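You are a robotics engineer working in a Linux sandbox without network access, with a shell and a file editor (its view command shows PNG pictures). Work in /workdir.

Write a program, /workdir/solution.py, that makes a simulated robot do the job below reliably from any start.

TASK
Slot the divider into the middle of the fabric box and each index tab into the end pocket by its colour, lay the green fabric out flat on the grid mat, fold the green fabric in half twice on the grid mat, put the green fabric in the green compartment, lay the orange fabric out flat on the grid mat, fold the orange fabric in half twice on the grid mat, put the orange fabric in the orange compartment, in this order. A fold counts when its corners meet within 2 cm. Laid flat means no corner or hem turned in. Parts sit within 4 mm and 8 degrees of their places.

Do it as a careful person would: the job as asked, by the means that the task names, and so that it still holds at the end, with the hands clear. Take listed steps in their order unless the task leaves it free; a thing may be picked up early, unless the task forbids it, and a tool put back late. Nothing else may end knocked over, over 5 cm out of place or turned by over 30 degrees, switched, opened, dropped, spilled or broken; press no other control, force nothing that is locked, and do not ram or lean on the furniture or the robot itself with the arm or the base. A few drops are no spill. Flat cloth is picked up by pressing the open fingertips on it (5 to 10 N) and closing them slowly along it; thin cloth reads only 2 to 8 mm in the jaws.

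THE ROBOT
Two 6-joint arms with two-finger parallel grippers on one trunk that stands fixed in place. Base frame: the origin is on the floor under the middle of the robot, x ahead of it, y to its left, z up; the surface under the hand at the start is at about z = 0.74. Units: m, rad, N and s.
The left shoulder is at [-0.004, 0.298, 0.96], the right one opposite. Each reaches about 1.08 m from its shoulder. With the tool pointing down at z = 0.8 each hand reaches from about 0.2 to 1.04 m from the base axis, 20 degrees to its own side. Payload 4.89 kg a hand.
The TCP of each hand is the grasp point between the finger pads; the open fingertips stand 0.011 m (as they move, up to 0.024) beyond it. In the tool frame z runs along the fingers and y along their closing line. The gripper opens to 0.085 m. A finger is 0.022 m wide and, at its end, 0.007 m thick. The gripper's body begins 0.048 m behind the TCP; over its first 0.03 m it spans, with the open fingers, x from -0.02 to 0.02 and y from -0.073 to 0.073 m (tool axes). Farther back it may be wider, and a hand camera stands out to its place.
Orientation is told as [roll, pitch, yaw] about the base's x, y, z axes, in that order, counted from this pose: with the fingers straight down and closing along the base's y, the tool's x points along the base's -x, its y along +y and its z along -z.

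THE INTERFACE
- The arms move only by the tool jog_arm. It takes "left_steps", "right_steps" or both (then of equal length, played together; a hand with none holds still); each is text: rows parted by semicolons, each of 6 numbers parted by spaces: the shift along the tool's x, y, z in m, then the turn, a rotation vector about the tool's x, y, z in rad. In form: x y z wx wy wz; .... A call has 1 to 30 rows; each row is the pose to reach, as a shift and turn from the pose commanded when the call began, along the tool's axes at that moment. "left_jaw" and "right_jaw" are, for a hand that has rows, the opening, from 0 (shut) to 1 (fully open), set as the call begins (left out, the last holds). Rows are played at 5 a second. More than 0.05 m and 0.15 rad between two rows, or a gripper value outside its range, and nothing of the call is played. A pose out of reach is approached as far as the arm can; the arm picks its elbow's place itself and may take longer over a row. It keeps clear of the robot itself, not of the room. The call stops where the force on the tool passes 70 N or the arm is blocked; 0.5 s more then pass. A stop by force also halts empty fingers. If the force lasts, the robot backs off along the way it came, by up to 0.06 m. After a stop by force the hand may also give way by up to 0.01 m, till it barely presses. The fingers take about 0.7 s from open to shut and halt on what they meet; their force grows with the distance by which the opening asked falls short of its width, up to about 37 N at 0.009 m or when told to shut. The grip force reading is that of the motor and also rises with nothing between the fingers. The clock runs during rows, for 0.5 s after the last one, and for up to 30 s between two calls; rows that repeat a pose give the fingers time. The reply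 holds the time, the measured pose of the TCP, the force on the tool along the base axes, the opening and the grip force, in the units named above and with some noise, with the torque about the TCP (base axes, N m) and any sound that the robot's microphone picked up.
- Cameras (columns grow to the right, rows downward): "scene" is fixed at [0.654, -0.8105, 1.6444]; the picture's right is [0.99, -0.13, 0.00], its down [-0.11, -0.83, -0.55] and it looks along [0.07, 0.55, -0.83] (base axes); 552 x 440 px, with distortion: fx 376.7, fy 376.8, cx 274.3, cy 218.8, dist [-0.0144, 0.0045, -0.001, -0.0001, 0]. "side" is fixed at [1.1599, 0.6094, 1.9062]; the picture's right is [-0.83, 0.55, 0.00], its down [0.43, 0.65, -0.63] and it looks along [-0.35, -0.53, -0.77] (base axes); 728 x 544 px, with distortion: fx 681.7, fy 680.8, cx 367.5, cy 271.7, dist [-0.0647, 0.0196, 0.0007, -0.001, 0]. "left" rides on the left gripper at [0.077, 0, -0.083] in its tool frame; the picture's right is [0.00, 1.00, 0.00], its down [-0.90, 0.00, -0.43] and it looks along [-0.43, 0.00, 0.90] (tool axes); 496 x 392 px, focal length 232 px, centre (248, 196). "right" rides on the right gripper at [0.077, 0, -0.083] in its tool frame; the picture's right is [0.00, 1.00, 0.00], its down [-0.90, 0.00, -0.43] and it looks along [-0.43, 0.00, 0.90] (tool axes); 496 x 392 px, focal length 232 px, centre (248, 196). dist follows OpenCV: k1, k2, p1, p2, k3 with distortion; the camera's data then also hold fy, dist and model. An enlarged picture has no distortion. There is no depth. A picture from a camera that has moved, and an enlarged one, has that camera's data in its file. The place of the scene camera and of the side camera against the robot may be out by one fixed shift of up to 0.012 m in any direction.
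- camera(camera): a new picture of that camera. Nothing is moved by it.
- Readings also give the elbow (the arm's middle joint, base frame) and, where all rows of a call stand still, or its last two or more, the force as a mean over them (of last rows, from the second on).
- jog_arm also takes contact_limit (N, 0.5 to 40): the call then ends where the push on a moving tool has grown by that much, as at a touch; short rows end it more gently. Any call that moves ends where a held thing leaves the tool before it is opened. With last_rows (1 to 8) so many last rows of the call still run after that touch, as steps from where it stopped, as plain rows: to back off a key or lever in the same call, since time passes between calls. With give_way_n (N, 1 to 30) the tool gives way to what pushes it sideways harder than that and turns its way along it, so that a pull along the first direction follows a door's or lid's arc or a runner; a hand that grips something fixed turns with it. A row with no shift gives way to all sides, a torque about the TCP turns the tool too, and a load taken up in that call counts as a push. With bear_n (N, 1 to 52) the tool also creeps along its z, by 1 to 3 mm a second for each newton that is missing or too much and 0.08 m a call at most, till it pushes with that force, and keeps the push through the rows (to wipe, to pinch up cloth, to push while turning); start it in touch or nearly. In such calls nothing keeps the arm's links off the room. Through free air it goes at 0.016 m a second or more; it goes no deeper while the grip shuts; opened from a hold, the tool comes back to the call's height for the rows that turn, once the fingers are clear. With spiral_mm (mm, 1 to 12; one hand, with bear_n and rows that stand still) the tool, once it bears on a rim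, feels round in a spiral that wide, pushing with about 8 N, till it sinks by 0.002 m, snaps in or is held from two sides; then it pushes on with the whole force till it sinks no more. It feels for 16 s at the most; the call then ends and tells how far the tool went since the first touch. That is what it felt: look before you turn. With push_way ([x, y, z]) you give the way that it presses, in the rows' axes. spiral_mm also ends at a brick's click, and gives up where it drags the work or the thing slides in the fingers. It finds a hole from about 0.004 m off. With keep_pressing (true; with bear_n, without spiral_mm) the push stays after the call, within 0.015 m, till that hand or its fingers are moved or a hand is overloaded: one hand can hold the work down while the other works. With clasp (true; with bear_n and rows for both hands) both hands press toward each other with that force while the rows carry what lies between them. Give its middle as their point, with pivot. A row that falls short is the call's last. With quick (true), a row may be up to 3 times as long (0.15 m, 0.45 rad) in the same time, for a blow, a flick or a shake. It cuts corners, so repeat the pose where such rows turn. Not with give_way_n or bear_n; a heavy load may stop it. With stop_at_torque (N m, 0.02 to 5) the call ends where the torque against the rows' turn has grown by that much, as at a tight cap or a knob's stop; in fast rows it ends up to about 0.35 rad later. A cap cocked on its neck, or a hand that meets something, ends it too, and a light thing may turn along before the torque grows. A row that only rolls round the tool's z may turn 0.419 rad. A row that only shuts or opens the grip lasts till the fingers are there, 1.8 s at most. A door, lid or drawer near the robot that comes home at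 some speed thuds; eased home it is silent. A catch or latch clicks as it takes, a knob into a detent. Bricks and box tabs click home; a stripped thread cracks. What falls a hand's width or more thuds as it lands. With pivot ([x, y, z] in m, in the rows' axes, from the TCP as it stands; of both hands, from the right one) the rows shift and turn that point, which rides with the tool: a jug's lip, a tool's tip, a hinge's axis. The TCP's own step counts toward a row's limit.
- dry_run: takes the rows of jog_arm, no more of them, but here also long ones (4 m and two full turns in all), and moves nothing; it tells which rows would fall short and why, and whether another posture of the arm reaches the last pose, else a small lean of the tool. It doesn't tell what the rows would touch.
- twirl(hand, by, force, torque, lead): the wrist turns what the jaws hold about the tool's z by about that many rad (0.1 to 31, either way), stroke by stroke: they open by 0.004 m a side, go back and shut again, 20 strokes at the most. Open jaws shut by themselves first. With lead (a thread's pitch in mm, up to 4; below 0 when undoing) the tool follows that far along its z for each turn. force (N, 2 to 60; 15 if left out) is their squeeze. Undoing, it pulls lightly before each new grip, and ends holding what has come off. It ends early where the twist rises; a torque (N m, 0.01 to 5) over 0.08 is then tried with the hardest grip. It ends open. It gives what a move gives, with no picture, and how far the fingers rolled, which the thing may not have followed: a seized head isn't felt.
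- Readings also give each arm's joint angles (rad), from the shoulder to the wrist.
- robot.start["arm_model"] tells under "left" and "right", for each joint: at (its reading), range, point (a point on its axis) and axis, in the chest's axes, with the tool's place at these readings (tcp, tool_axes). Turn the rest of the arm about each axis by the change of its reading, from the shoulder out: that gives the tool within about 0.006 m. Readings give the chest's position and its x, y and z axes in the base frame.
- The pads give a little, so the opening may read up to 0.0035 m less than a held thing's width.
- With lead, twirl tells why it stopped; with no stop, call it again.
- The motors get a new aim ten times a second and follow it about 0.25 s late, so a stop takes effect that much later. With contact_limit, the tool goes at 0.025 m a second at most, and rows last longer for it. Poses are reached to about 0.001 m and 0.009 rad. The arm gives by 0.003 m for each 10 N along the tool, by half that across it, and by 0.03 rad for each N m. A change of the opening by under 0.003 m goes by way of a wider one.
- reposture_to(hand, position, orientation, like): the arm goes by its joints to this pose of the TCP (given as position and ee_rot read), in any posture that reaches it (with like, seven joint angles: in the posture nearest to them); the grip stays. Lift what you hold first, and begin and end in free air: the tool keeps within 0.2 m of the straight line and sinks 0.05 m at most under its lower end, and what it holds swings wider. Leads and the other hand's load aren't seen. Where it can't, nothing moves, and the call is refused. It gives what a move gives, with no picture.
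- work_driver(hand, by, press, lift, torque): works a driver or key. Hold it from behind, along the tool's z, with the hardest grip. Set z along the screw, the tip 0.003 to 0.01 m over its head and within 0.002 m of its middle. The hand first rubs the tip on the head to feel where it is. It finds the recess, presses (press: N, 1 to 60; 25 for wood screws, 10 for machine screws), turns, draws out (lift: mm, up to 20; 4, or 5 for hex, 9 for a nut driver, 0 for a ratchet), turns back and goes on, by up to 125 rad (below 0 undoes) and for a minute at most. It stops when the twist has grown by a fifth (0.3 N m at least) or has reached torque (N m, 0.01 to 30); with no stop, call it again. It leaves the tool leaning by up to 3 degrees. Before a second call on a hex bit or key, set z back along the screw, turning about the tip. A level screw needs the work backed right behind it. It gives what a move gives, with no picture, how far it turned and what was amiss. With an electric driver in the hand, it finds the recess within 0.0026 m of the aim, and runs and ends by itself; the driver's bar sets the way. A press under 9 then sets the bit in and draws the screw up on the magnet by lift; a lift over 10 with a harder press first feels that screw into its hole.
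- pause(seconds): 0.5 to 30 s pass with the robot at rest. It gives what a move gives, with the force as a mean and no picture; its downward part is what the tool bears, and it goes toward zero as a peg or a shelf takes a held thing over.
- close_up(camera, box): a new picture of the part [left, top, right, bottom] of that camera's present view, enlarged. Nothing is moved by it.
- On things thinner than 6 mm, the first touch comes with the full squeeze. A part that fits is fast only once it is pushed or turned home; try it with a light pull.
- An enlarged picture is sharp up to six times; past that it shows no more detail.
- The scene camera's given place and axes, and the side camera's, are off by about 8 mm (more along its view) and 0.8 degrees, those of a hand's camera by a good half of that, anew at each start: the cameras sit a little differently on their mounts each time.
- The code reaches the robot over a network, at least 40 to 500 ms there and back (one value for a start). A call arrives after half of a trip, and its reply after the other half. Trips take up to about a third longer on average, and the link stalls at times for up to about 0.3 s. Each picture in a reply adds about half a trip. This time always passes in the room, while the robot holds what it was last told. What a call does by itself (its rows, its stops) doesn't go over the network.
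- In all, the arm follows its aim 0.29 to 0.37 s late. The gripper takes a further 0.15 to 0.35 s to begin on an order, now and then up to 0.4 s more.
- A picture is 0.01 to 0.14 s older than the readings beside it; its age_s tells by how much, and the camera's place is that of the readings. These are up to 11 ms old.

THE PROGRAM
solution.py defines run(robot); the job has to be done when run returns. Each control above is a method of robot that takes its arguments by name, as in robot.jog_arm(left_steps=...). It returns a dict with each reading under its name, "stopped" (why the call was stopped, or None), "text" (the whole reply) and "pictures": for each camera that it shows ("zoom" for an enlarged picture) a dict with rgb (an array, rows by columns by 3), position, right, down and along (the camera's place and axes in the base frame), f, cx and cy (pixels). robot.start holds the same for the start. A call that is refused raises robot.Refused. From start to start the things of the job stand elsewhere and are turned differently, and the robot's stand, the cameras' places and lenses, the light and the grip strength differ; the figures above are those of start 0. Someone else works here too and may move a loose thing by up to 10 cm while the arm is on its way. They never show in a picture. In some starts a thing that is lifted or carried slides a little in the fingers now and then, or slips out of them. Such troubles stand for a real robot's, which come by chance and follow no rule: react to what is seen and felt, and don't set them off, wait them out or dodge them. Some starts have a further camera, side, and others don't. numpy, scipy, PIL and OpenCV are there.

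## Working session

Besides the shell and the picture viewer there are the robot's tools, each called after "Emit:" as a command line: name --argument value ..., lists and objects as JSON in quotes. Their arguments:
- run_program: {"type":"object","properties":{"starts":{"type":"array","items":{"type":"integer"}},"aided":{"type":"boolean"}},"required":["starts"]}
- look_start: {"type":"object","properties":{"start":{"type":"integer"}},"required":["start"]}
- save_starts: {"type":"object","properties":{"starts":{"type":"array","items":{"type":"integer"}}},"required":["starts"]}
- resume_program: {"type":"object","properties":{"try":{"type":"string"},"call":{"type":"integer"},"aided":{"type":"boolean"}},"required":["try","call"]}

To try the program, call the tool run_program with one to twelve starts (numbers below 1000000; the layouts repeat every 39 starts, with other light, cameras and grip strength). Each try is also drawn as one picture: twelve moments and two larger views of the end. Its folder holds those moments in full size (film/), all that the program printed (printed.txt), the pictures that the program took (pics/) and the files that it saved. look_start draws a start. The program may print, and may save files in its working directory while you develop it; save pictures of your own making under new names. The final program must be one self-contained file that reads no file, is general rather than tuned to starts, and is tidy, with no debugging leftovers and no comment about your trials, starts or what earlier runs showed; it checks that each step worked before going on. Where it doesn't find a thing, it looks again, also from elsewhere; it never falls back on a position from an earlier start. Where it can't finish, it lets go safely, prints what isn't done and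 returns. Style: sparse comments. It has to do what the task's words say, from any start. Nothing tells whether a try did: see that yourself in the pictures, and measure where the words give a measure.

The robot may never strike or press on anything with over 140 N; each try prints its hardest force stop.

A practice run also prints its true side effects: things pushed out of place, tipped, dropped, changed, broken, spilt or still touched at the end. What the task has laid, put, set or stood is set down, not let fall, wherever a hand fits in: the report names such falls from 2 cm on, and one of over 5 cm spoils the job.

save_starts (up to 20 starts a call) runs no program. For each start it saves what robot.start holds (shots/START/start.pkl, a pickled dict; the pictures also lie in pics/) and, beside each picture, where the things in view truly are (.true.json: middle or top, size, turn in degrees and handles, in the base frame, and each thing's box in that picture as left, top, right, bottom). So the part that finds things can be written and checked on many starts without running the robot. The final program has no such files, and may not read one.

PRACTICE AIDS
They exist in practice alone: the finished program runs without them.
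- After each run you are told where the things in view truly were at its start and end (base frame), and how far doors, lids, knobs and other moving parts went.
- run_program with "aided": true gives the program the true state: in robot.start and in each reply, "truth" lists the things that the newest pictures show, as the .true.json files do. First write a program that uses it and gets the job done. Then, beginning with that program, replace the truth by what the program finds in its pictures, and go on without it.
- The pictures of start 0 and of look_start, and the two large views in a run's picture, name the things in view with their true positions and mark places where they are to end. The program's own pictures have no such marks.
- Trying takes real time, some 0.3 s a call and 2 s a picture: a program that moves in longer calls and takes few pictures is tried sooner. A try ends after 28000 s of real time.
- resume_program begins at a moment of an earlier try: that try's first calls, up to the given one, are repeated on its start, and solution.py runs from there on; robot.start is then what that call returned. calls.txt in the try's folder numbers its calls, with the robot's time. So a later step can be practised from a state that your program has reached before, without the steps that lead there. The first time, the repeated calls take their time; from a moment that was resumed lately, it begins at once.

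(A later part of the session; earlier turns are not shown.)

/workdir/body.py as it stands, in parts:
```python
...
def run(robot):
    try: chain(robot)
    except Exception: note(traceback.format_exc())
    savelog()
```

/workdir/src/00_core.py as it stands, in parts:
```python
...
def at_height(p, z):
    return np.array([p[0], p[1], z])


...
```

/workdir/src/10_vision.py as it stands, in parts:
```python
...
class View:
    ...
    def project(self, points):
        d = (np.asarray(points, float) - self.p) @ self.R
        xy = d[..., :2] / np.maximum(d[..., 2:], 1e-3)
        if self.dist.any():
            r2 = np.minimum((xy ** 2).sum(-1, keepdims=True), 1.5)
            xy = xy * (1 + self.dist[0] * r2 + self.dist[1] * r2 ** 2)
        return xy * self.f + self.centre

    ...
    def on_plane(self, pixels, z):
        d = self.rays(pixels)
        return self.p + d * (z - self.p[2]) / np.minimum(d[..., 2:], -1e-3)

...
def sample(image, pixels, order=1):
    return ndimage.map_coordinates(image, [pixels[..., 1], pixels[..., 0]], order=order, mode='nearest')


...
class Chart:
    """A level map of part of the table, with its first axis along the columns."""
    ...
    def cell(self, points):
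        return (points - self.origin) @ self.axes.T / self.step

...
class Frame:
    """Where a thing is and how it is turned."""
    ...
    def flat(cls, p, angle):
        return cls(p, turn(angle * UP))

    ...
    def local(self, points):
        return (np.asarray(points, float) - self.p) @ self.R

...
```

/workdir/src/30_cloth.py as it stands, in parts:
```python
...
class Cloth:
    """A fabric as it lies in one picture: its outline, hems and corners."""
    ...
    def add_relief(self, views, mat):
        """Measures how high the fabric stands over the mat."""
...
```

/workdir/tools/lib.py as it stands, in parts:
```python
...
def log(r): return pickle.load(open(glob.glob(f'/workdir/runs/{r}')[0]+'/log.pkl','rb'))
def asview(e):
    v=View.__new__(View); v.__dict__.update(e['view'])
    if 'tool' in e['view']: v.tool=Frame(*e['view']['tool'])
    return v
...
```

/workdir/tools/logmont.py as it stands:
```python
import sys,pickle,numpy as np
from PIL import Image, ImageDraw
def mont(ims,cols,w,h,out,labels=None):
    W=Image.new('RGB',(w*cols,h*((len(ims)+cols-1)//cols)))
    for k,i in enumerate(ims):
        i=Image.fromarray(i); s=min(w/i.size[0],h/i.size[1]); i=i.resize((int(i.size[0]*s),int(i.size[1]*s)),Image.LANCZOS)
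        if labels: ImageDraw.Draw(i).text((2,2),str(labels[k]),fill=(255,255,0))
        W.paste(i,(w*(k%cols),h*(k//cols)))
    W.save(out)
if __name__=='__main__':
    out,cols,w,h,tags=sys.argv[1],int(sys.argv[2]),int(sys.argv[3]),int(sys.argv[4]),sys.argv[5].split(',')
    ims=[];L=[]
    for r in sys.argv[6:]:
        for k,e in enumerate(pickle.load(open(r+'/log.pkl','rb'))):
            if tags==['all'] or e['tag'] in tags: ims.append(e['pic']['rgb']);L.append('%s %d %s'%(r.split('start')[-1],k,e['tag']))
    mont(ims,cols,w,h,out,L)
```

```bash
cd /workdir; cat src/40_fabric.py
```

```text
# ---------------------------------------------------------------- handling the fabrics

FINGERTIP = 0.0245
PLEAT = 0.034
HOLDING = 0.0007


def raised(pose, by):
    return pose[0] + by * UP, pose[1]


class Grip:
    """One hand's pinch: the fingers close along 'inward', which points to the bulk of the cloth."""

    def __init__(self, arm, point, inward, side, tilt=0.0):
        self.arm, self.point, self.inward, self.side, self.tilt = arm, point, inward, side, tilt
        self.table, self.roll = point[2], 0.0

    def start(self):
        self.roll = 0.0
        return self.pose(self.point, self.inward)

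    def pose(self, point, inward):
        """The fingertips at a point, leant out no more than the reach asks; None if that does not help."""
        out, down = self.arm.outward(point), point[2] < self.table + 0.03
        axis = inward * np.sign(np.cross(out, inward)[2]) if down else np.cross(UP, out)
        for lean in (0.0, 0.08, 0.16, 0.25, 0.35) + (() if down else (0.5, 0.65, 0.8)):
            R = turn(-axis * lean) @ leaning(self.side * inward, self.tilt)
            p = point - R @ [-0.009 * np.clip(R[2, 0] / 0.2, -1, 1), 0, FINGERTIP]
            q = self.arm.solve(p + (0.06 * UP + 0.012 * out if down else 0.025 * out), R, any_roll=True)
            if q is not None:
                self.roll += wrap(q[5] - self.roll)
                return p, turn(self.arm.forward(q)[3][5] * (np.clip(self.roll, -2.85, 2.85) - self.roll)) @ R
        return None


class Course:
    """The way on which two hands lift a sheet and lay it down, so that it trails behind them; 'end' is their last place."""

    def __init__(self, grips, end, lead, hang):
        left, right = (grips[hand].point for hand in HANDS)
        self.span, self.end, self.lead, self.hang = norm(left - right), end, lead, hang
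        self.start = Frame.flat((left + right) / 2, bearing(left - right) - np.pi / 2)
        self.inwards = {hand: grips[hand].inward @ self.start.R for hand in HANDS}

    def station(self, frame):
        return {hand: (frame.place([0, sign * self.span / 2, 0]), frame.R @ self.inwards[hand]) for hand, sign in zip(HANDS, (1, -1))}

    def before_end(self, steps):
        return [self.station(self.end.nudged([-self.lead * s, 0, z, 0, 0, 0])) for s, z in steps]

    def rising(self, height):
        shift, swing = self.end.place([-self.lead * 0.6 * self.hang, 0, 0]) - self.start.p, rotvec(self.start.R.T @ self.end.R)
        return [self.station(Frame(self.start.p + s * shift + z * height * UP, self.start.R @ turn(s * swing)))
                for s, z in ((0.1, 0.45), (0.4, 0.8), (0.7, 0.95), (1.0, 1.0))]

    def sinking(self):
        return self.before_end(((self.hang + 0.055, self.hang + 0.04), (self.hang + 0.03, self.hang - 0.005), (0.035, 0.04), (-0.01, 0.012), (0.0, 0.004)))

    def checkpoints(self):
        return self.rising(self.hang + 0.06)[:2] + self.sinking()[::3]


class Fabric:
    """Spreads one fabric on the mat, folds it and puts it away."""

    def __init__(self, cell, colour):
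        self.cell, self.body, self.eyes, self.mat, self.colour = cell, cell.body, cell.eyes, cell.mat, colour
        self.held, self.left_at = {}, []

    def on_mat(self, u, v, angle=0.0):
        return self.mat.nudged([u, v, 0, 0, 0, angle])

    def tip(self, hand):
        p, R = self.body.pose(hand)
        return p + FINGERTIP * R[:, 2]

    def look_down(self, near, points, slant=0.0):
        pose = self.eyes.aimed('right', near, 0.1 * self.body.arms['right'].outward(near) + slant - UP, 0.42, self.mat.R[:, 1])
        self.body.travel({'right': pose, 'left': self.cell.park('left')}, {hand: FULL_OPEN for hand in HANDS})
        return self.eyes.look('right', points, 0.03, tag='slant' if np.any(slant) else 'survey')

    def survey(self, near):
        """The fabric from above, with its relief; looks again, and elsewhere, till all of it is in the picture."""
        for attempt in range(4):
            near = at_height(near, self.mat.p[2])
            view = self.look_down(near, near + rectangle(0.15, 0.17, 0.05)[0] @ self.mat.R.T)
            try:
                cloth = Cloth(view, self.colour, near + 0.002 * UP, free=self.cell.free)
            except Trouble:
                near = self.cell.find_heap(self.colour)
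                continue
            if cloth.seen.mean() > 0.98 or attempt >= 2:
                cloth.add_relief([view] + [self.look_down(near, cloth.edge, 0.28 * way) for way in self.mat.R.T[1::-1]], self.mat)
                return cloth
            near = cloth.middle
        raise Trouble('the %s fabric is not in view' % self.colour)

    def rate(self, grips, stations):
        """How well these grips can be taken and carried through the stations; None if they cannot."""
        score, trial = 0.0, {hand: copy.copy(grip) for hand, grip in grips.items()}
        for station in [None] + stations:
            poses = {hand: grip.pose(*station[hand]) if station else grip.start() for hand, grip in trial.items()}
            if None in poses.values() or not all(self.cell.clear(*pose) for pose in poses.values()):
                return None
            room = self.body.room(poses) if len(poses) == 2 else 1.0
            if room < 0.012:
                return None
            score += min(room, 0.06) - 0.3 * sum(1 + R[2, 2] for _, R in poses.values())
            score -= sum(0.003 * abs(grip.roll) + 0.2 * max(abs(grip.roll) - 2.7, 0) for grip in trial.values())
        return score

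    def choose(self, wanted, plan, tilts=(0.0,)):
        """The best grips for a dict of hand: (point, inward), judged there and at the stations that plan(grips) gives."""
        middle = np.mean([point for point, _ in wanted.values()], axis=0)
        for tilt in tilts:
            options = []
            for sides in itertools.product((1, -1), repeat=len(wanted)):
                grips = {}
                for side, (hand, (point, inward)) in zip(sides, wanted.items()):
                    away = np.sign(leaning(side * inward)[:, 0] @ (point - middle))
                    grips[hand] = Grip(self.body.arms[hand], at_height(point, self.mat.p[2]), inward, side, tilt * away)
                score = self.rate(grips, plan(grips))
                if score is not None:
                    options.append((score, grips))
            if options:
                return max(options, key=lambda option: option[0])[1]
        return None

    def pinch(self, grips, opening=PLEAT):
        if grips is None:
            raise Trouble('the %s fabric is out of reach' % self.colour)
        body = self.body
        poses = {hand: grip.start() for hand, grip in grips.items()}
        body.travel({hand: raised(pose, 0.06) for hand, pose in poses.items()}, {hand: opening for hand in grips})
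        self.held = dict(grips)
        body.sweep({hand: [raised(pose, 0.004)] for hand, pose in poses.items()}, 0.12)
        body.stay(grips, 4, bear_n=7)
        body.stay(grips, 5, 0.0, bear_n=7)
        body.sweep({hand: [raised(body.pose(hand), 0.025)] for hand in grips}, 0.1)
        note('pinched', [(h, body.width(h), body.now[h + '_gripper_force']) for h in grips])
        self.check_hold()

    def check_hold(self):
        if any(self.body.width(hand) < HOLDING for hand in self.held):
            raise Trouble('the %s fabric is not in the fingers' % self.colour)

    def carry(self, stations, speed=0.2, **options):
        """Takes the held points through stations, each a dict of hand: (point, inward)."""
        routes = {hand: [grip.pose(*s[hand]) for s in stations] for hand, grip in self.held.items()}
        if any(pose is None for route in routes.values() for pose in route):
            raise Trouble('the way with the %s fabric is out of reach' % self.colour)
        stopped = self.body.sweep(routes, speed, **options)
        for hand, grip in self.held.items():
            grip.point, grip.inward = stations[-1][hand]
        self.check_hold()
        if stopped:
            raise Trouble(stopped)

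    def smooth_out(self, force=3):
        """Undoes the pleats: opens the fingers while they press, and draws the slack outward."""
        body, opening = self.body, PLEAT + 0.006
        body.stay(self.held, 3, bear_n=force)
        body.stay(self.held, 5, opening, bear_n=force)
        paths = {}
        for hand, grip in self.held.items():
            p, R = body.pose(hand)
            paths[hand] = [(p - grip.side * level(R[:, 1]) * s * (opening / 2 + 0.003), R) for s in np.linspace(0.25, 1, 4)]
        body.play(paths, bear_n=force)
        self.let_go(opening, 0)

    def let_go(self, opening=0.03, rows=3):
        body = self.body
        if rows:
            body.stay(self.held, rows, opening)
        poses = {hand: body.pose(hand) for hand in self.held}
        body.sweep({hand: [(p - 0.06 * R[:, 2], R)] for hand, (p, R) in poses.items()}, 0.15, {hand: opening for hand in poses})
        self.left_at, self.held = [grip.point for grip in self.held.values()], {}

    def set_down(self):
        """Lays whatever is still held on the mat and opens the fingers."""
        body = self.body
        empty = [hand for hand in self.held if not HOLDING < body.width(hand) < 0.02]
        self.left_at = [grip.point for grip in self.held.values()]
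        self.held = {hand: grip for hand, grip in self.held.items() if hand not in empty}
        if empty:
            body.sweep({hand: [raised(body.pose(hand), 0.05)] for hand in empty}, jaws={hand: PLEAT for hand in empty})
        if not self.held:
            return
        if len(self.held) == 1:
            body.travel({hand: self.cell.park(hand) for hand in HANDS if hand not in self.held})
        middle = np.mean([self.tip(hand) for hand in self.held], axis=0)
        goal = self.mat.place([-0.05, 0.03, 0.012])
        shifts = [at_height(goal - middle, 0.0), goal - middle]
        body.sweep({hand: [(body.pose(hand)[0] + shift, body.pose(hand)[1]) for shift in shifts] for hand in self.held}, 0.15)
        self.let_go()

    def tauten(self, most):
        """Draws the hands apart till the cloth pulls; gives the span that is just taut."""
        p, R = self.body.pose('right')
        away = level(self.tip('right') - self.tip('left'))
        self.body.play({'right': [(p + away * s, R) for s in np.arange(0.004, max(most, 0.01), 0.004)]}, contact_limit=2.0)
        self.check_hold()
        pull = (self.body.force('left') - self.body.force('right')) @ away / 2
        span = norm(self.tip('right') - self.tip('left'))
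        note('taut %.3f %.3f %.1f' % (span, norm(self.body.pose('right')[0] - p), pull))
        return span - 0.003 - 0.0006 * np.clip(pull, 0, 12)

    def lay_out(self, grips, course):
        """Hangs the fabric from both hands, taut, and lays it down."""
        self.pinch(grips)
        course.span -= 0.008
        self.carry(course.rising(0.3), ease=True)
        course.span = self.tauten(0.35 - course.span)
        self.carry(course.sinking()[:1], ease=True)
        self.cell.snapshot('sheet')
        self.carry(course.sinking()[1:], 0.12)
        self.smooth_out()

    def hang_out(self, spots):
        """Hangs the fabric from the right hand by its best spot, and trails it across the mat."""
        station = lambda u, v, z: {'right': (self.mat.place([u, v, z]), self.mat.R[:, 1])}
        for spot in sorted(spots, key=lambda spot: -spot.merit):
            wanted = (spot.corner.tip + 0.036 * spot.bulk, spot.bulk) if spot.corner else (spot.point, spot.closing)
            grips = self.choose({'right': wanted}, lambda _: [station(-0.02, -0.16, 0.0)])
            if grips:
                break
        note('hang', self.mat.local(spot.point)[:2].round(2), '%.2f' % spot.merit, bool(spot.corner))
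        self.pinch(grips)
        grip = self.held['right']
        self.carry([{'right': (grip.point + 0.25 * UP, grip.inward)}, station(-0.05, 0.0, 0.41)], ease=True)
        self.carry([station(-0.06, 0.17, 0.36)], ease=True)
        self.carry([station(-0.06, 0.155, 0.32), station(-0.02, -0.14, 0.04), station(-0.02, -0.16, 0.004)], 0.15)
        self.smooth_out()

    def plan_lay(self, cloth, spots):
        """The most promising pair of spots that the hands can take: its score, the grips and their course."""
        arm, pairs = self.body.arms['left'], []
        for left in spots:
            if Grip(arm, left.point, left.closing, 1).start() is None:
                continue
            for right in spots:
                span, line = norm(left.point - right.point), unit(left.point - right.point)
                if span > 0.105 and line @ self.mat.R[:, 1] > -0.15:
                    shared = cloth.share_hem(left, right)
                    score = left.merit + right.merit + min(span, 0.22) * (3.0 if shared else 1.5) - 0.3 * (span > 0.27)
                    score += 0.08 * shared * sum(abs(spot.closing @ line) < 0.5 for spot in (left, right))
                    pairs.append((score, left, right, shared))
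        tried = []
        for score, left, right, shared in sorted(pairs, key=lambda pair: -pair[0]):
            points, line = np.array([left.point, right.point]), unit(left.point - right.point)
            if sum(np.abs(points - other).max() < 0.03 for other in tried) >= 3:
                continue
            if len(tried) > 60:
                break
            tried.append(points)
            ahead, span = np.cross(line, UP), norm(points[0] - points[1])
            lead = -1 if (left.bulk + right.bulk + 10 * (cloth.middle - points.mean(0))) @ ahead > 0 else 1
            aside = shared * (bool(left.corner) - bool(right.corner)) * max(SIDE / 2 - MARGIN - span / 2, 0)
            end = self.on_mat(-0.025, 0.02, 0.12).nudged([lead * (SIDE / 2 - DEPTH), aside, 0, 0, 0, 0])
            course = lambda grips: Course(grips, end, lead, SIDE - DEPTH if shared else SIDE)
            wanted = {hand: (spot.point, spot.closing * np.sign(spot.closing @ (spot.bulk - 0.3 * sign * line)))
                      for hand, spot, sign in zip(HANDS, (left, right), (1, -1))}
            grips = self.choose(wanted, lambda grips: course(grips).checkpoints(), (0.0, 0.2, 0.38))
            if grips:
                note('pair %.2f/%.2f n%d' % (score, max(p[0] for p in pairs), len(tried)), 'hem' * bool(shared), lead, 't%.1f' % grips['left'].tilt,
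                     *['%s%s%.2f h%.1f' % (self.mat.local(s.point)[:2].round(2), 'C' if s.corner else 'd' if s.closing is s.bulk else 'e', s.merit, 1000 * cloth.under(s.point, s.closing)[1]) for s in (left, right)])
                mark([(s.point, s.closing) for s in (left, right)])
                return min(left.merit, right.merit), grips, course(grips)
        return None

    def spread(self, near, tries=14):
        cloth, idle, hung = self.survey(near), 0, False
        for k in range(tries + 1):
            note('cloth %.4f' % cloth.area, ['%s %.2f %.0f' % (self.mat.local(c.tip)[:2].round(2), c.merit, 1000 * c.missing) for c in cloth.corners])
            if cloth.is_flat() or k == tries or self.body.now['time'] > TIME_LIMIT:
                return cloth
            used = lambda spot: any(norm(spot.point - point) < 0.05 for point in self.left_at)
            spots = [spot._replace(merit=spot.merit - 0.2 * used(spot) + self.cell.chance.uniform(0, 0.05)) for spot in cloth.spots()]
            plan = self.plan_lay(cloth, spots) if idle < 3 else None
            hung = plan is None or (plan[0] < 0.2 and not hung)
            try:
                if hung:
                    self.hang_out(spots)
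                else:
                    self.lay_out(*plan[1:])
            except Trouble as trouble:
                note(trouble)
                self.set_down()
            before, cloth = cloth, self.survey(self.mat.place([-0.03, 0.0, 0.0]) if self.mat.local(self.left_at[0])[1] > -0.2 else cloth.middle)
            idle = 0 if hung else idle + (cloth.area < min(before.area + 0.003, 0.048))
```

```bash
cd /workdir; cat src/dev.py src/dev2.py body.py mk.sh
```

```text
import os, pickle, time, sys, traceback
START=int(os.getcwd().split('start')[-1].split('_')[0]) if 'start' in os.getcwd() else 0
np.set_printoptions(precision=4,suppress=True,linewidth=200)
LOG=[]; T0=time.time(); BODY=[]
def note(*a):
    with open('notes.txt','a') as f: print('[%d %.0f %.0f]'%(BODY[0].robot._n if BODY else 0,BODY[0].now['time'] if BODY else 0,time.time()-T0),*a,file=f)
_look=Eyes.look
def look(self,camera,points=None,margin=0.02,tag=''):
    v=_look(self,camera,points,margin)
    d=dict(v.__dict__)
    if 'tool' in d: d['tool']=(v.tool.p,v.tool.R)
    LOG.append(dict(tag=tag or sys._getframe(1).f_code.co_name,cam=camera,view=d,pic=dict(rgb=v.rgb),read={k:x for k,x in self.body.now.items() if k not in('pictures','text')}))
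    v.index=len(LOG)-1
    return v
Eyes.look=look
def savelog(): pickle.dump(LOG,open('log.pkl','wb'))
def thing(tr,name):
    for t in tr or []:
        if t['name']==name: return t
def show(b,h,tag=''):
    r=b.now; note(tag,h,r[h+'_position'],r[h+'_ee_rot'],'F',r[h+'_wrist_force'],'w',r[h+'_gripper_width'],r[h+'_gripper_force'],r['stopped'])
def park_pose(b,h):
    base=b.arms[h].base
    return np.array([0.50,0.12 if h=='left' else -0.50,1.05]),TOOL_DOWN
def setup(robot):
    b=Body(robot); BODY.append(b); e=Eyes(b)
    mat=spot_mat(list(e.first.values()))
    shots=[]
    for h in HANDS:
        other=HANDS[h=='left']; out=b.arms[h].outward(mat.p); side=np.cross(UP,out)
        plan=[(35,0,0,.40),(38,-22,-75,.33),(25,15,70,.36),(55,0,0,.34)] if h=='left' else [(5,0,0,.42),(15,60,-80,.33),(25,0,150,.34),(15,-70,80,.36)]
        for k,(tilt,az,roll,dist) in enumerate(plan):
            d=-UP*np.cos(np.radians(tilt))+turn(UP*np.radians(az))@out*np.sin(np.radians(tilt))
            p,R=e.aimed(h,mat.p,d,dist,turn(UP*np.radians(roll))@side)
            if b.arms[h].solve(p,R) is None: note('unreachable',h,k); continue
            b.sweep({h:[(p,R)],other:[park_pose(b,other)]} if k==0 else {h:[(p,R)]}); b.wait(0.5)
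            v=e.look(h,tag='cal')
            if k==0:
                mat=spot_mat([v]) or mat; v.white=e.white[h]=table_white(v,mat)
            shots.append((h,v))
    t=time.process_time()
    mat,seats=calibrate(shots,mat); e.seats=seats
    note('mat',mat.p,np.degrees(bearing(mat.R[:,0])),seats,time.process_time()-t)
    for c in e.fixed: e.white[c]=table_white(e.first[c],mat)
    return b,e,mat
def peek(b,e,h,point,d,dist,size,tag,closing=None):
    if closing is None: closing=np.cross(UP,b.arms[h].outward(point))
    for c in (closing,-closing):
        p,R=e.aimed(h,point,d,dist,c)
        if b.arms[h].solve(p,R) is not None: break
    else: note('peek unreachable',tag); return
    b.move(h,p,R,jaw=0.085)
    return e.look(h,[point],size,tag=tag)
def quad(C):
    box=cv2.boxPoints(cv2.minAreaRect(C[:,:2].astype(np.float32)))
    return np.c_[box,np.full(4,C[0,2])]
_play=Body.play
def play(self,paths,jaws=None,**o):
    r=_play(self,paths,jaws,**o)
    for h,pa in paths.items():
        p,R=self.pose(h); dp=norm(p-pa[-1][0]); dr=norm(rotvec(R.T@pa[-1][1]))
        if 'contact_limit' not in o and (r or ((dp>0.008 or dr>0.04) and 'bear_n' not in o)): note('OFF',h,'%.4f %.3f'%(dp,dr),r)
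    return r
Body.play=play
def quick_setup(robot):
    b=Body(robot); BODY.append(b); e=Eyes(b); mat=Frame.flat([.725,-.226,.74],np.radians(-9))
    for c in e.fixed: e.white[c]=table_white(e.first[c],mat)
    shots=[]; h='right'; out=b.arms[h].outward(mat.p); side=np.cross(UP,out)
    for k,(tilt,az,roll,dist) in enumerate([(5,0,0,.42),(15,60,-80,.33),(15,-70,80,.36)]):
        d=-UP*np.cos(np.radians(tilt))+turn(UP*np.radians(az))@out*np.sin(np.radians(tilt))
        p,R=e.aimed(h,mat.p,d,dist,turn(UP*np.radians(roll))@side)
        b.sweep({h:[(p,R)],'left':[park_pose(b,'left')]})
        v=e.look(h,tag='cal')
        if k==0: v.white=e.white[h]=table_white(v,mat)
        v.white=e.white[h]; shots.append((h,v))
    mat,seats=calibrate(shots,mat); e.seats.update(seats); mat.p[2]=0.74
    return b,e,mat
def mark(x):
    for e in LOG[::-1]:
        if e['tag']=='survey': e['grips']=x; break
TIME_LIMIT=235
class Cell:
    def __init__(s,robot):
        s.body,s.eyes,s.mat=quick_setup(robot); s.chance=np.random.default_rng(START)
    def park(s,h): return park_pose(s.body,h)
    def free(s,p): return s.mat.local(p)[...,1]<0.19
    def find_heap(s,c): return np.array([.62,-.47,.74] if c=='green' else [.79,-.54,.74])
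    def clear(s,p,R):
        c=s.mat.local(p+Arm.HAND[:,:3]@R.T); r=Arm.HAND[:,3]
        return not ((c[:,1]+r>0.19)&(c[:,2]-r<0.06)).any()
    def snapshot(s,tag):
        c=s.eyes.fixed[-1]; s.eyes.look(c,[s.body.pose(h)[0]+dz*UP for h in HANDS for dz in (0,-0.25) if s.body.width(h)<0.02],0.08,tag=tag)
def chain(robot):
    cell=Cell(robot); mat=cell.mat; U,V=mat.R[:,0],mat.R[:,1]
    col=['green','orange'][START%2]
    f=Fabric(cell,col)
    cloth=f.spread(cell.find_heap(col))
    note('FLAT' if cloth.is_flat() else 'NOT')
def run(robot):
    try: chain(robot)
    except Exception: note(traceback.format_exc())
    savelog()
cd /workdir; cat src/[0-9]*.py src/dev.py src/dev2.py ${1:-body.py} > solution.py; python3 -m pyflakes solution.py 2>/dev/null | grep -i undefined; python3 -m py_compile solution.py
```

```bash
cd /workdir; sed -n '/def halve/,$p' old_fabric12.py; cat old_chain2.py; cat tools/lib.py tools/seq2.py tools/fake.py tools/fakerun.py tools/brief.py
```

```text
    def halve(self, box, angle, middle, lead, hands=2, force=7):
        """Lifts the fabric by its middle line, so that the halves hang together, and lays them down as one."""
        centre, along, length, width = box
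        span, hang = (width - 0.03) * (hands - 1), (length - PLEAT) / 2
        sense = np.sign(along @ turn(angle * UP) @ self.mat.R[:, 0])
        inwards = {hand: np.array([sense, 0, 0]) for hand in HANDS}
        station = lambda s, z: self.pair(middle + lead * heading(angle)[:2] * s, angle, span, z, inwards)
        wanted = [(centre + sign * sense * np.cross(UP, along) * span / 2, along) for sign in (1, -1)][:hands]
        grips = self.choose(wanted, lambda _: station(hang / 2, 0.0), [HANDS[-hands:]], (0.0, 0.38) if span < 0.15 and hands == 2 else (0.0,))
        self.pinch(grips, force=force)
        self.carry([{hand: (grip.point + (hang + 0.025) * UP, grip.inward) for hand, grip in grips.items()}], 0.12)
        self.carry([station(-hang / 2 - 0.05, hang + 0.025)], ease=True)
        self.cell.snapshot('halves')
        self.carry([station(s, z) for s, z in ((-hang / 2 - 0.03, hang - 0.005), (hang / 2 - 0.035, 0.035), (hang / 2 - 0.005, 0.006))], 0.1)
        self.let_go()

    def stow(self, spine, inward, floor, way):
        self.pinch(self.choose([(spine + inward * 0.012, inward)], lambda _: {'left': (floor, -way)}, [('left',)]), 0.036)
        grip = self.held['left']
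        self.carry([{'left': (grip.point + 0.06 * UP + inward * 0.02, inward)}, {'left': (grip.point + 0.19 * UP + inward * 0.05, inward)},
                    {'left': (floor - way * 0.06 + 0.2 * UP, -way)}], ease=True)
        self.cell.snapshot('packet')
        self.carry([{'left': (floor + way * s + z * UP, -way)} for s, z in ((-0.062, 0.112), (-0.045, 0.09), (0.025, 0.035), (0.047, 0.008))], 0.08)
        self.let_go(0.022)
class Cell:
    def __init__(s,robot):
        s.body,s.eyes,s.mat=quick_setup(robot)
    def park(s,h): return park_pose(s.body,h)
    def free(s,p): return s.mat.local(p)[...,1]<0.19
    def snapshot(s,tag):
        c=s.eyes.fixed[-1]; s.eyes.look(c,[s.body.pose(h)[0]+dz*UP for h in HANDS for dz in (0,-0.25) if s.body.width(h)<0.02],0.08,tag=tag)
def closeups(f,pts,tag):
    b,e=f.body,f.eyes
    for p in pts: peek(b,e,'right',p,-UP+0.5*b.arms['right'].outward(p),0.2,0.045,tag)
def chain(robot):
    global DEPTH,PLEAT
    cell=Cell(robot); mat=cell.mat; U,V=mat.R[:,0],mat.R[:,1]
    col=['green','orange'][START%2]; k=START//2
    cell.swings=list(np.roll([0,np.pi/2,np.pi],-(k%3))) if col=='orange' else [0,np.pi/2]
    DEPTH=[0.032,0.026][k//3%2]
    f=Fabric(cell,col)
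    cloth=f.spread(np.array([.62,-.47,.74] if col=='green' else [.79,-.56,.74]),tries=4)
    if cloth.area<0.054: return
    box=cloth.box(U); note('box',box)
    f.halve(box,-0.7,np.array([-0.02,0.02]),-1)
    cloth=f.survey(tag='fold1'); a=turn(-0.7*UP); box=cloth.box(a@V); note('box',box)
    f.halve(box,0.85,np.array([-0.06,0.04]),1,hands=2-k%2)
    cloth=f.survey(tag='fold2'); a=turn(0.85*UP)@U; box=cloth.box(a); note('box',box)
    closeups(f,[box[0]-box[1]*box[2]/2+s*np.cross(UP,box[1])*box[3]/2 for s in(1,-1)],'fold2c')
    cell.body.move('right',*cell.park('right'))
    floor=np.array([.719,.069,.746] if col=='green' else [.891,.042,.746])
    f.stow(box[0]+box[1]*box[2]/2,-box[1],floor,V)
    peek(cell.body,cell.eyes,'left',floor,-UP+0.6*cell.body.arms['left'].outward(floor),0.3,0.1,'stowed')
def run(robot):
    try: chain(robot)
    except Exception: note(traceback.format_exc())
    savelog()
import glob,sys,pickle,os
sys.path.insert(0,'/workdir/tools')
from logmont import mont
for f in sorted(glob.glob('/workdir/src/[0-9]*.py')): exec(compile(open(f).read(),f,'exec'))
np.set_printoptions(precision=4,suppress=True,linewidth=200)
def start(s): return pickle.load(open(f'/workdir/shots/{s}/start.pkl','rb'))
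def log(r): return pickle.load(open(glob.glob(f'/workdir/runs/{r}')[0]+'/log.pkl','rb'))
def asview(e):
    v=View.__new__(View); v.__dict__.update(e['view'])
    if 'tool' in e['view']: v.tool=Frame(*e['view']['tool'])
    return v
def draw_mask(v,m,c=(255,255,0)):
    im=v.rgb.copy() if isinstance(v,View) else v
    cv2.drawContours(im,cv2.findContours(m.astype(np.uint8),cv2.RETR_LIST,cv2.CHAIN_APPROX_NONE)[0],-1,c,1); return im
MATF=Frame.flat([.725,-.226,.742],np.radians(-9))
def draw_cloth(v,c,crop=True):
    px=v.project(c.chart.points).astype(np.float32); im=cv2.remap(v.rgb,px,None,cv2.INTER_LINEAR)
    for p,h in zip(c.chart.cell(c.edge),c.hem): cv2.circle(im,tuple(int(round(x)) for x in p),0,(255,255,0) if h else (255,0,255),-1)
    for k in c.corners:
        a,b=(tuple(int(x) for x in c.chart.cell(q)) for q in (k.tip,k.tip+0.03*k.inward)); cv2.line(im,a,b,(255,0,0),2)
    for h in c.hems():
        idx=(h.corner.index+h.sense*np.arange(15,int(h.length*1000),6))%len(c.edge)
        for i in idx:
            p,a,n=c.spot(i); cv2.circle(im,tuple(int(x) for x in c.chart.cell(p+n*(0.008 if h.sense>0 else 0.012))),1,(0,255,255) if h.end else (255,255,255),-1)
        a,b=(tuple(int(x) for x in c.chart.cell(q)) for q in (h.corner.tip,h.corner.tip+0.02*h.corner.side(h.sense))); cv2.line(im,a,b,(0,0,255) if h.sense>0 else (0,0,0),2)
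    im=im[::-1].copy()
    for k in c.corners:
        x,y=c.chart.cell(k.tip+0.04*k.inward); cv2.putText(im,'%.2f/%d'%(k.merit,k.missing*1000),(int(x)-30,im.shape[0]-int(y)),0,0.45,(255,255,255),2); cv2.putText(im,'%.2f/%d'%(k.merit,k.missing*1000),(int(x)-30,im.shape[0]-int(y)),0,0.45,(0,0,0),1)
    if crop:
        x,y=c.chart.cell(c.middle); y=im.shape[0]-y; r=190
        im=cv2.getRectSubPix(im,(2*r,2*r),(float(x),float(y)))
    return im
def colour_of(v):
    ch=Chart(MATF.p,(.13,.13),.003); return max(('green','orange'),key=lambda c:ch.draw(v,dyed(v,c)).sum())
from lib import *
# seq2.py run size out mode starts...   mode: p = pictures, h = with heights, s = with sheets
run,size,out,mode=sys.argv[1],int(sys.argv[2]),sys.argv[3],sys.argv[4]
MT=Frame.flat([.725,-.226,.74],np.radians(-9))
ims=[];L=[]; n=1920//size
for s in sys.argv[5:]:
    lg=log(f'{run}_start{s}'); row=[]; hs=[]
    for k,e in enumerate(lg):
        if e['tag']=='sheet' and 's' in mode: row.append((e['pic']['rgb'],'')); hs.append((np.zeros((9,9,3),np.uint8),''))
        if e['tag']!='survey' or k+2>=len(lg) or lg[k+1]['tag']!='slant': continue
        v=asview(e); col=e.get('colour') or ['green','orange'][int(s)%2]; near=v.on_plane(v.size/2,.742)
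        if 'f' in mode and norm(near-MT.p)>.15: continue
        c=Cloth(v,col,near,free=lambda p:MT.local(p)[...,1]<.19)
        ch=Chart(at_height((c.edge.min(0)+c.edge.max(0))/2,.742),(.165,.175),.001,np.radians(-9))
        im=cv2.remap(v.rgb,v.project(ch.points).astype(np.float32),None,cv2.INTER_LINEAR)
        im=np.clip(im*(170/max(np.percentile(im,85),60)),0,255).astype(np.uint8)
        for p,d in e.get('grips',[]):
            w=np.cross(UP,d)*.011
            for sg in(1,-1): cv2.line(im,*(tuple(int(x) for x in ch.cell(p+sg*d*.02+t*w)) for t in(1,-1)),(255,0,255),3)
        row.append((im[::-1],'%s/%d %.0fs %.3f'%(s,k,e['read']['time'],c.area)))
        if 'h' in mode:
            c.add_relief([v,asview(lg[k+1]),asview(lg[k+2])],MT); z=sample(c.height,c.map.cell(ch.points))
            col=cv2.applyColorMap(np.clip((z+.001)/.012*255,0,255).astype(np.uint8),cv2.COLORMAP_TURBO)[...,::-1].copy()
            col[~sample(c.mask,c.chart.cell(ch.points),0)]//=3; hs.append((col[::-1],''))
    for r in (row,hs)[:1+('h' in mode)]:
        r+=[(np.zeros((9,9,3),np.uint8),'')]*(-len(r)%n); ims+=[x[0] for x in r]; L+=[x[1] for x in r]
mont(ims,n,size,int(size*1.06),out,L)
"""Kinematics-only stand-in, to catch plain coding errors before a real try."""
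from lib import *
class Fake:
    class Refused(Exception): pass
    def __init__(s,n=0):
        s.start=start(n); s.r=dict(s.start); s._n=0; s.b=Body(s); s.mount=Eyes(s.b).mounts; s.scenes=[]; s.k=0; s.minroom=1
    def jog_arm(s,**k):
        s._n+=1; s.r=dict(s.r); n=0; s.b.now=s.r; allp={h:[s.b.pose(h)] for h in HANDS}
        for h in HANDS:
            if h+'_steps' not in k: continue
            rows=np.array([r.split() for r in k[h+'_steps'].split(';')],float); n=len(rows); assert n<=30
            s.b.now=s.r; p,R=s.b.pose(h); last=(p,R); lq=s.b.joints(h)
            for r in rows:
                P,Q=p+R@r[:3],R@turn(r[3:]); m=3 if k.get('quick') else 1
                assert norm(P-last[0])<=.05*m and norm(rotvec(last[1].T@Q))<=.15*m,(h,'step',norm(P-last[0]),norm(rotvec(last[1].T@Q)))
                q=s.b.arms[h].solve(P,Q,spare=0.0)
                if q is None: print('  UNREACHABLE',s._n,h,P)
                else:
                    if np.abs(q-lq)[:5].max()>.8: print('  JUMP',s._n,h,lq,q)
                    lq=q; pts=s.b.arms[h].forward(q)[2]
                    if pts[3:,2].min()<.87: print('  LOW WRIST',s._n,h,pts[3:].round(2).tolist())
                last=(P,Q); allp[h].append(last)
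            s.r[h+'_position']=[round(float(x),5) for x in P]; s.r[h+'_ee_rot']=[round(float(x),5) for x in Rotation.from_matrix(Q@TOOL_DOWN).as_euler('xyz')]; s.r[h+'_joint angles']=list(np.insert(lq,2,0))
            if h+'_jaw' in k:
                if k[h+'_jaw']>0 and s.r[h+'_gripper_width']<.003: s.pending=True
                s.r[h+'_gripper_width']=max(k[h+'_jaw']*.085,.002)
        rm=[s.b.room({h:allp[h][min(i,len(allp[h])-1)] for h in HANDS}) for i in range(0,n+1,2)]; rm=[x for x in rm if x>-1]
        if rm and min(rm)<0.015: print('  ROOM',s._n,round(min(rm),3))
        if getattr(s,'pending',0): s.k+=1; s.pending=False
        s.r['time']+=n/5+.8; return s.r
    def pause(s,seconds): s._n+=1; s.r['time']+=seconds+.5; return s.r
    def camera(s,camera): return s.close_up(camera,None)
    def close_up(s,camera,box):
        s._n+=1; pic=dict(s.start['pictures'][camera]); s.b.now=s.r
        if camera in HANDS:
            F=Frame(*s.b.pose(camera)).holding(s.mount[camera]); pic.update(position=F.p,right=F.R[:,0],down=F.R[:,1],along=F.R[:,2])
        v=View(pic); px=np.stack(np.meshgrid(np.arange(v.size[0]),np.arange(v.size[1])),-1); M=Frame.flat([.725,-.226,.74],np.radians(-9))
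        l=M.local(v.on_plane(px,.74)); im=np.full(pic['rgb'].shape,150,np.uint8)
        im[(np.abs(l[...,0])<.16)&(np.abs(l[...,1])<.175)]=(70,105,150)
        if s.scenes and s._n>6:
            u,w,a,hu,hv,cut=s.scenes[min(s.k+(camera=='left' and s.r['right_gripper_width']<.003),len(s.scenes)-1)]; c=Frame.flat([u,w,0],a).local(l)
            m=(np.abs(c[...,0])<hu)&(np.abs(c[...,1])<hv)&(c[...,0]+c[...,1]>-cut)
            im[m]=(70,120,70) if s.green else (170,95,55); im[m&((c[...,0]+hu)%.018>.009)&((c[...,0]+hu)%.018<.014)&(c[...,0]<hu-.008)]=150
        pic['rgb']=cv2.GaussianBlur(im,(0,0),.6); return dict(pictures={camera:pic})
import sys,os; sys.path.insert(0,'/workdir/tools')
from fake import *
os.makedirs('/tmp/fk',exist_ok=True); os.chdir('/tmp/fk')
for n in map(int,sys.argv[1:]):
    if os.path.exists('notes.txt'): os.remove('notes.txt')
    G={}; exec(compile(open('/workdir/solution.py').read(),'sol','exec'),G); G['START']=n
    f=Fake(n); f.green=n%2==0
    f.scenes=[(-.06,-.26,1,.05,.05,1) if f.green else (.1,-.33,-1.3,.05,.05,1),(-.03,-.02,.78 if n%4<2 else 2.36,.125,.125,0),(-.02,.02,.12 if n%3 else 1.7,.125,.125,.1),(0,0,0,.125,.125,1),(-.02,.02,-.7,.063,.125,1),(-.04,.05,.85,.063,.063,1)]
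    G['run'](f); print(os.popen("grep -v -E 'pinched|pull' notes.txt | cut -c1-200").read())
import sys,re,glob
run=sys.argv[1]
for s in sys.argv[2:] or sorted((d.split('start')[-1] for d in glob.glob(f'/workdir/runs/{run}_start*')),key=int):
    t=open(f'/workdir/runs/{run}_start{s}/notes.txt').read()
    t=re.sub(r'np\.float64\(([^)]*)\)',r'\1',t)
    out=[]
    for l in t.split('\n'):
        m=re.match(r'\[(\d+) (\d+) \d+\] (.*)',l)
        if not m:
            if l.strip(): out.append(l.strip()[:150])
            continue
        x=m[3]
        if x.startswith('pinched'): x='P'+','.join('%s%.1f/%.0f'%(h[0],1000*float(w),float(g)) for h,w,g in re.findall(r"'(\w+)', ([-\d.e]+), ([-\d.e]+)",x))
        elif x.startswith('cloth'): x='\n  [%s] '%m[2]+x[7:11]+' '+' '.join('%s/%s'%(c[0][1:],c[1]) for c in re.findall(r'\] ([\d.]+) (\d+)',x))
        elif x.startswith('mat'): x=x[:36]
        elif x.startswith(('corner','lay_out','stretch_out')): continue
        x=re.sub(r'(\d\.\d{3})\d+',r'\1',x); x=re.sub(r'(?<!\d)0\.',r'.',x).replace(', ',',')
        out.append(x[:110])
    print('==',s,'|'.join(out))
```

```bash
cd /workdir; ls runs | awk -F_ '{print $1}' | uniq -c; ls runs/013_start0; cat shots/0/pics/*scene*.true.json | head -120; python3 tools/seq2.py 013 230 view/a.png f 0 1 2 3 4 5
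```

```text
      1 003
      6 004
      6 005
      8 006
      1 007
     12 008
     12 009
     12 010
     12 011
     12 012
     12 013
calls.txt
film
film.png
log.pkl
notes.txt
pics
printed.txt
solution.py
{"time_s": 0.0, "things": [{"name": "divider", "centre": [0.939, -0.334, 0.779], "size": [0.164, 0.006, 0.066], "yaw": -118.0, "tilt": 0, "foot_top_z": [0.746, 0.812], "box": [350, 208, 368, 265]}, {"name": "green index tab", "centre": [0.877, -0.357, 0.774], "size": [0.05, 0.004, 0.056], "yaw": -118.0, "tilt": 0, "foot_top_z": [0.746, 0.802], "box": [335, 234, 343, 257]}, {"name": "orange index tab", "centre": [0.924, -0.269, 0.774], "size": [0.05, 0.004, 0.056], "yaw": -118.0, "tilt": 0, "foot_top_z": [0.746, 0.802], "box": [345, 203, 352, 226]}, {"name": "green fabric", "centre": [0.62, -0.487, 0.755], "corners": [[0.594, -0.375, 0.74], [0.559, -0.474, 0.761], [0.633, -0.577, 0.743], [0.677, -0.532, 0.755]], "top_z": 0.785, "box": [218, 272, 271, 348]}, {"name": "grid mat", "top": [0.725, -0.226, 0.74], "size": [0.35, 0.32], "yaw": -99.0}, {"name": "green compartment", "top": [0.719, 0.069, 0.746], "size": [0.162, 0.158], "yaw": -99.0}, {"name": "orange fabric", "centre": [0.807, -0.548, 0.756], "corners": [[0.801, -0.457, 0.744], [0.727, -0.656, 0.74], [0.771, -0.671, 0.741], [0.865, -0.477, 0.745]], "top_z": 0.792, "box": [301, 288, 357, 383]}, {"name": "orange compartment", "top": [0.891, 0.042, 0.746], "size": [0.162, 0.158], "yaw": -99.0}, {"name": "fabric box", "centre": [0.805, 0.055, 0.765], "size": [0.18, 0.367, 0.05], "yaw": -99.0, "tilt": 0, "foot_top_z": [0.74, 0.79], "box": [228, 113, 346, 166]}]}
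```

View /workdir/view/a.png

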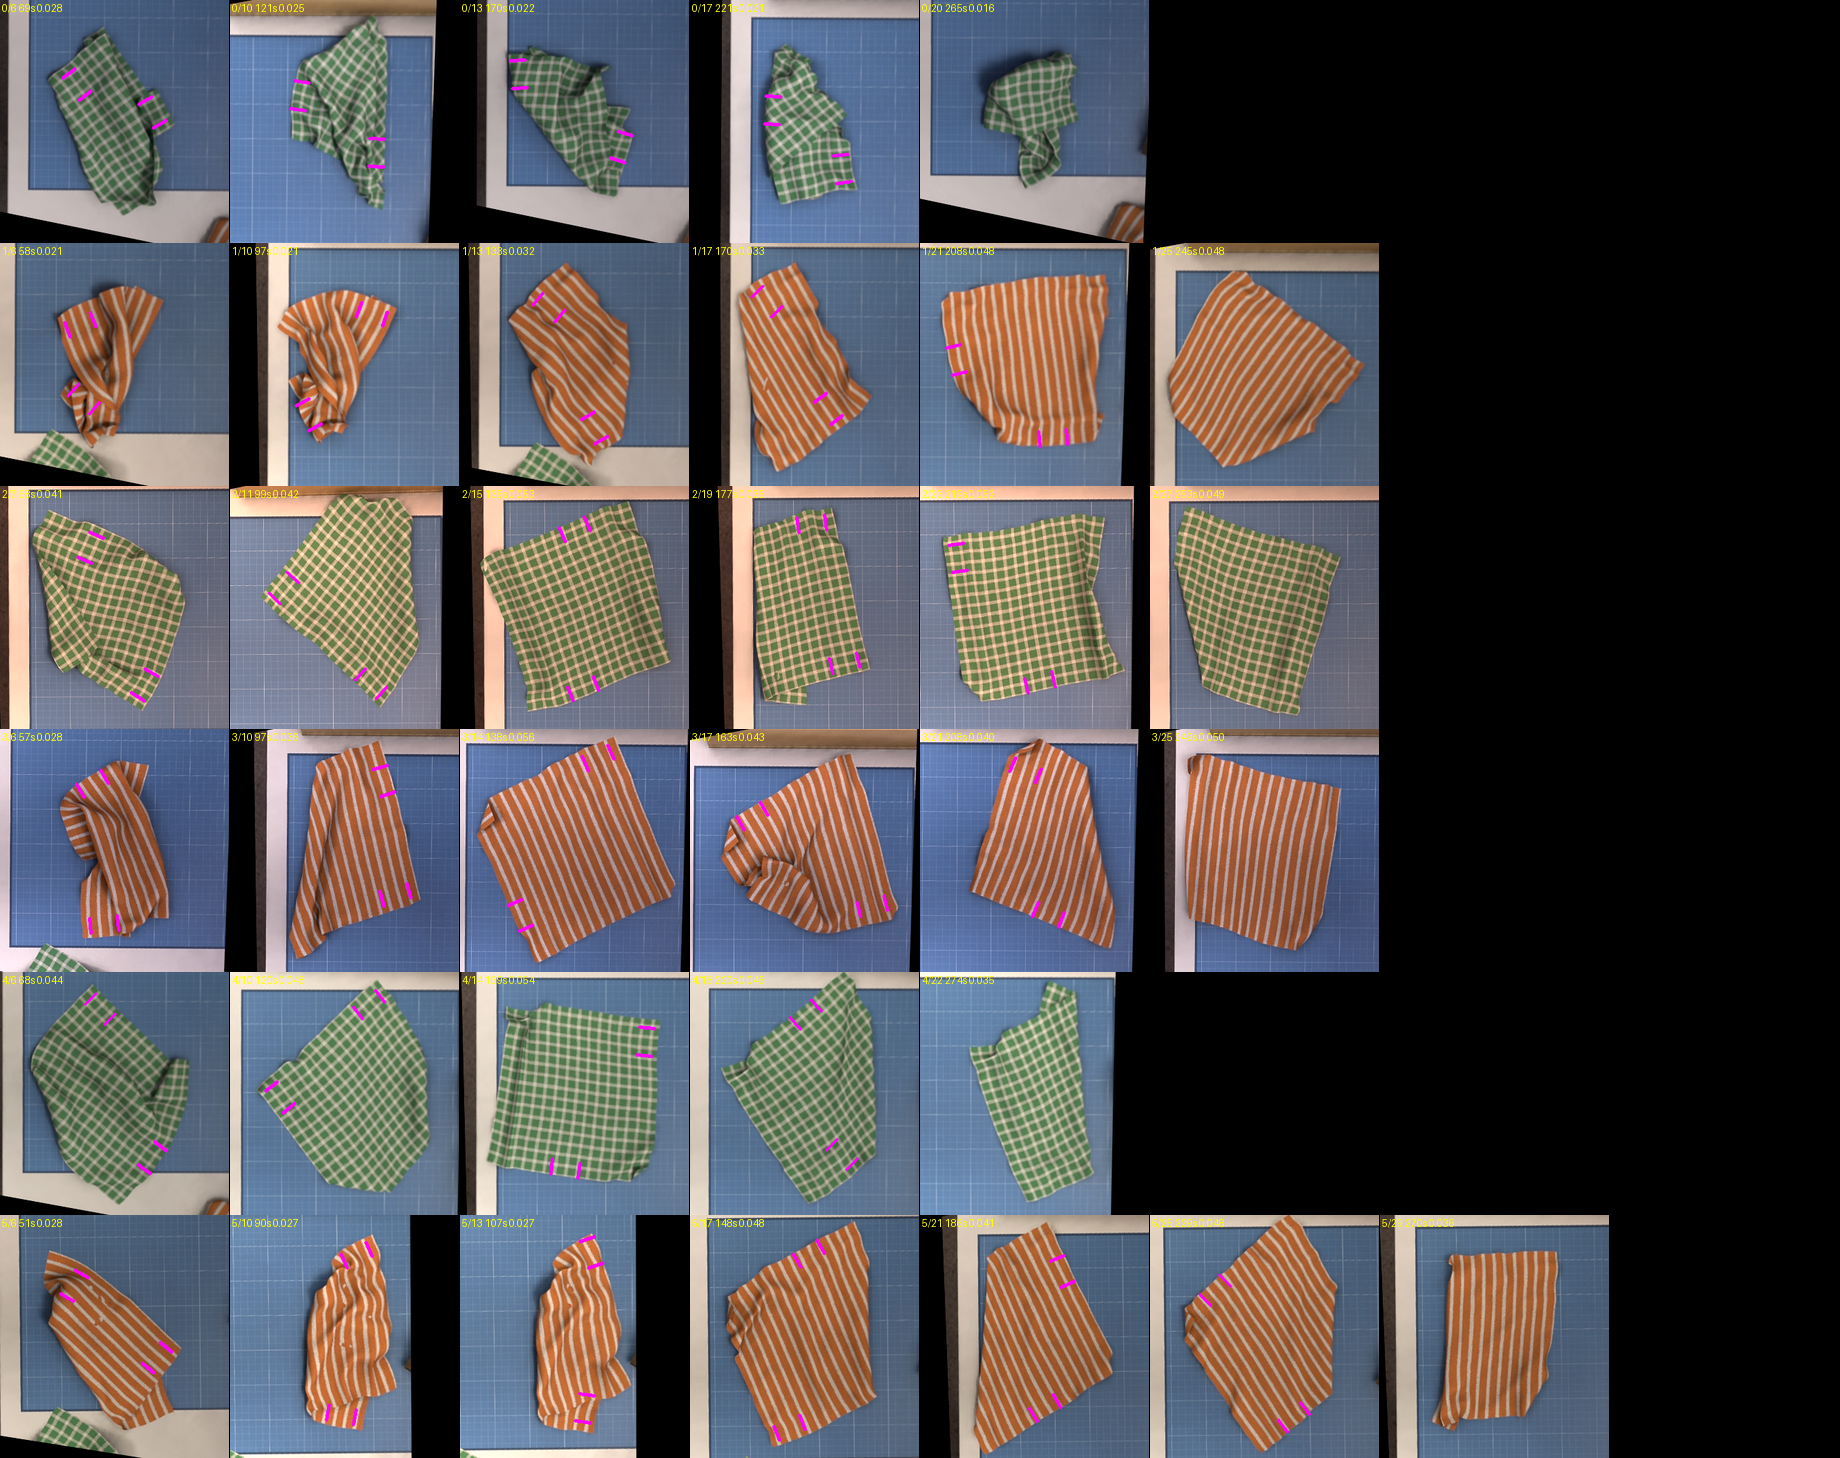

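```bash
cd /workdir; cat > tools/collect.py <<'EOF'
from lib import *
# collect.py run... : caches every survey as a Cloth in /tmp/cl_RUN.pkl
MT=Frame.flat([.725,-.226,.74],np.radians(-9))
def surveys(run,s):
    lg=log(f'{run}_start{s}')
    for k,e in enumerate(lg):
        if e['tag']!='survey' or k+2>=len(lg) or lg[k+1]['tag']!='slant': continue
        v=asview(e); col=e.get('colour') or ['green','orange'][int(s)%2]; near=v.on_plane(v.size/2,.742)
        c=Cloth(v,col,near,free=lambda p:MT.local(p)[...,1]<.19); c.name=f'{run}.{s}/{k}'; c.colour=col
        c.views=[v,asview(lg[k+1]),asview(lg[k+2])]; c.entry=e
        yield c
def picture(c,half=.165):
    ch=Chart(at_height((c.edge.min(0)+c.edge.max(0))/2,.742),(half,half),.001,np.radians(-9)); v=c.views[0]
    im=cv2.remap(v.rgb,v.project(ch.points).astype(np.float32),None,cv2.INTER_LINEAR)
    return ch,np.clip(im*(170/max(np.percentile(im,85),60)),0,255).astype(np.uint8)
def heights(c,ch):
    z=sample(c.height,c.map.cell(ch.points))
    col=cv2.applyColorMap(np.clip((z+.001)/.012*255,0,255).astype(np.uint8),cv2.COLORMAP_TURBO)[...,::-1].copy()
    col[~sample(c.mask,c.chart.cell(ch.points),0)]//=3; return col
if __name__=='__main__':
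    ims=[];L=[]
    cs=[c for s in range(12) for c in surveys('013',s) if c.area>.0485]
    print(len(cs))
    for c in cs[:15]:
        c.add_relief(c.views,MT); ch,im=picture(c); ims+=[im[::-1],heights(c,ch)[::-1]]; L+=['%s %.3f'%(c.name,c.area),'']
    mont(ims,6,310,310,'view/a.png',L)
EOF
python3 tools/collect.py
```

```text
17
```

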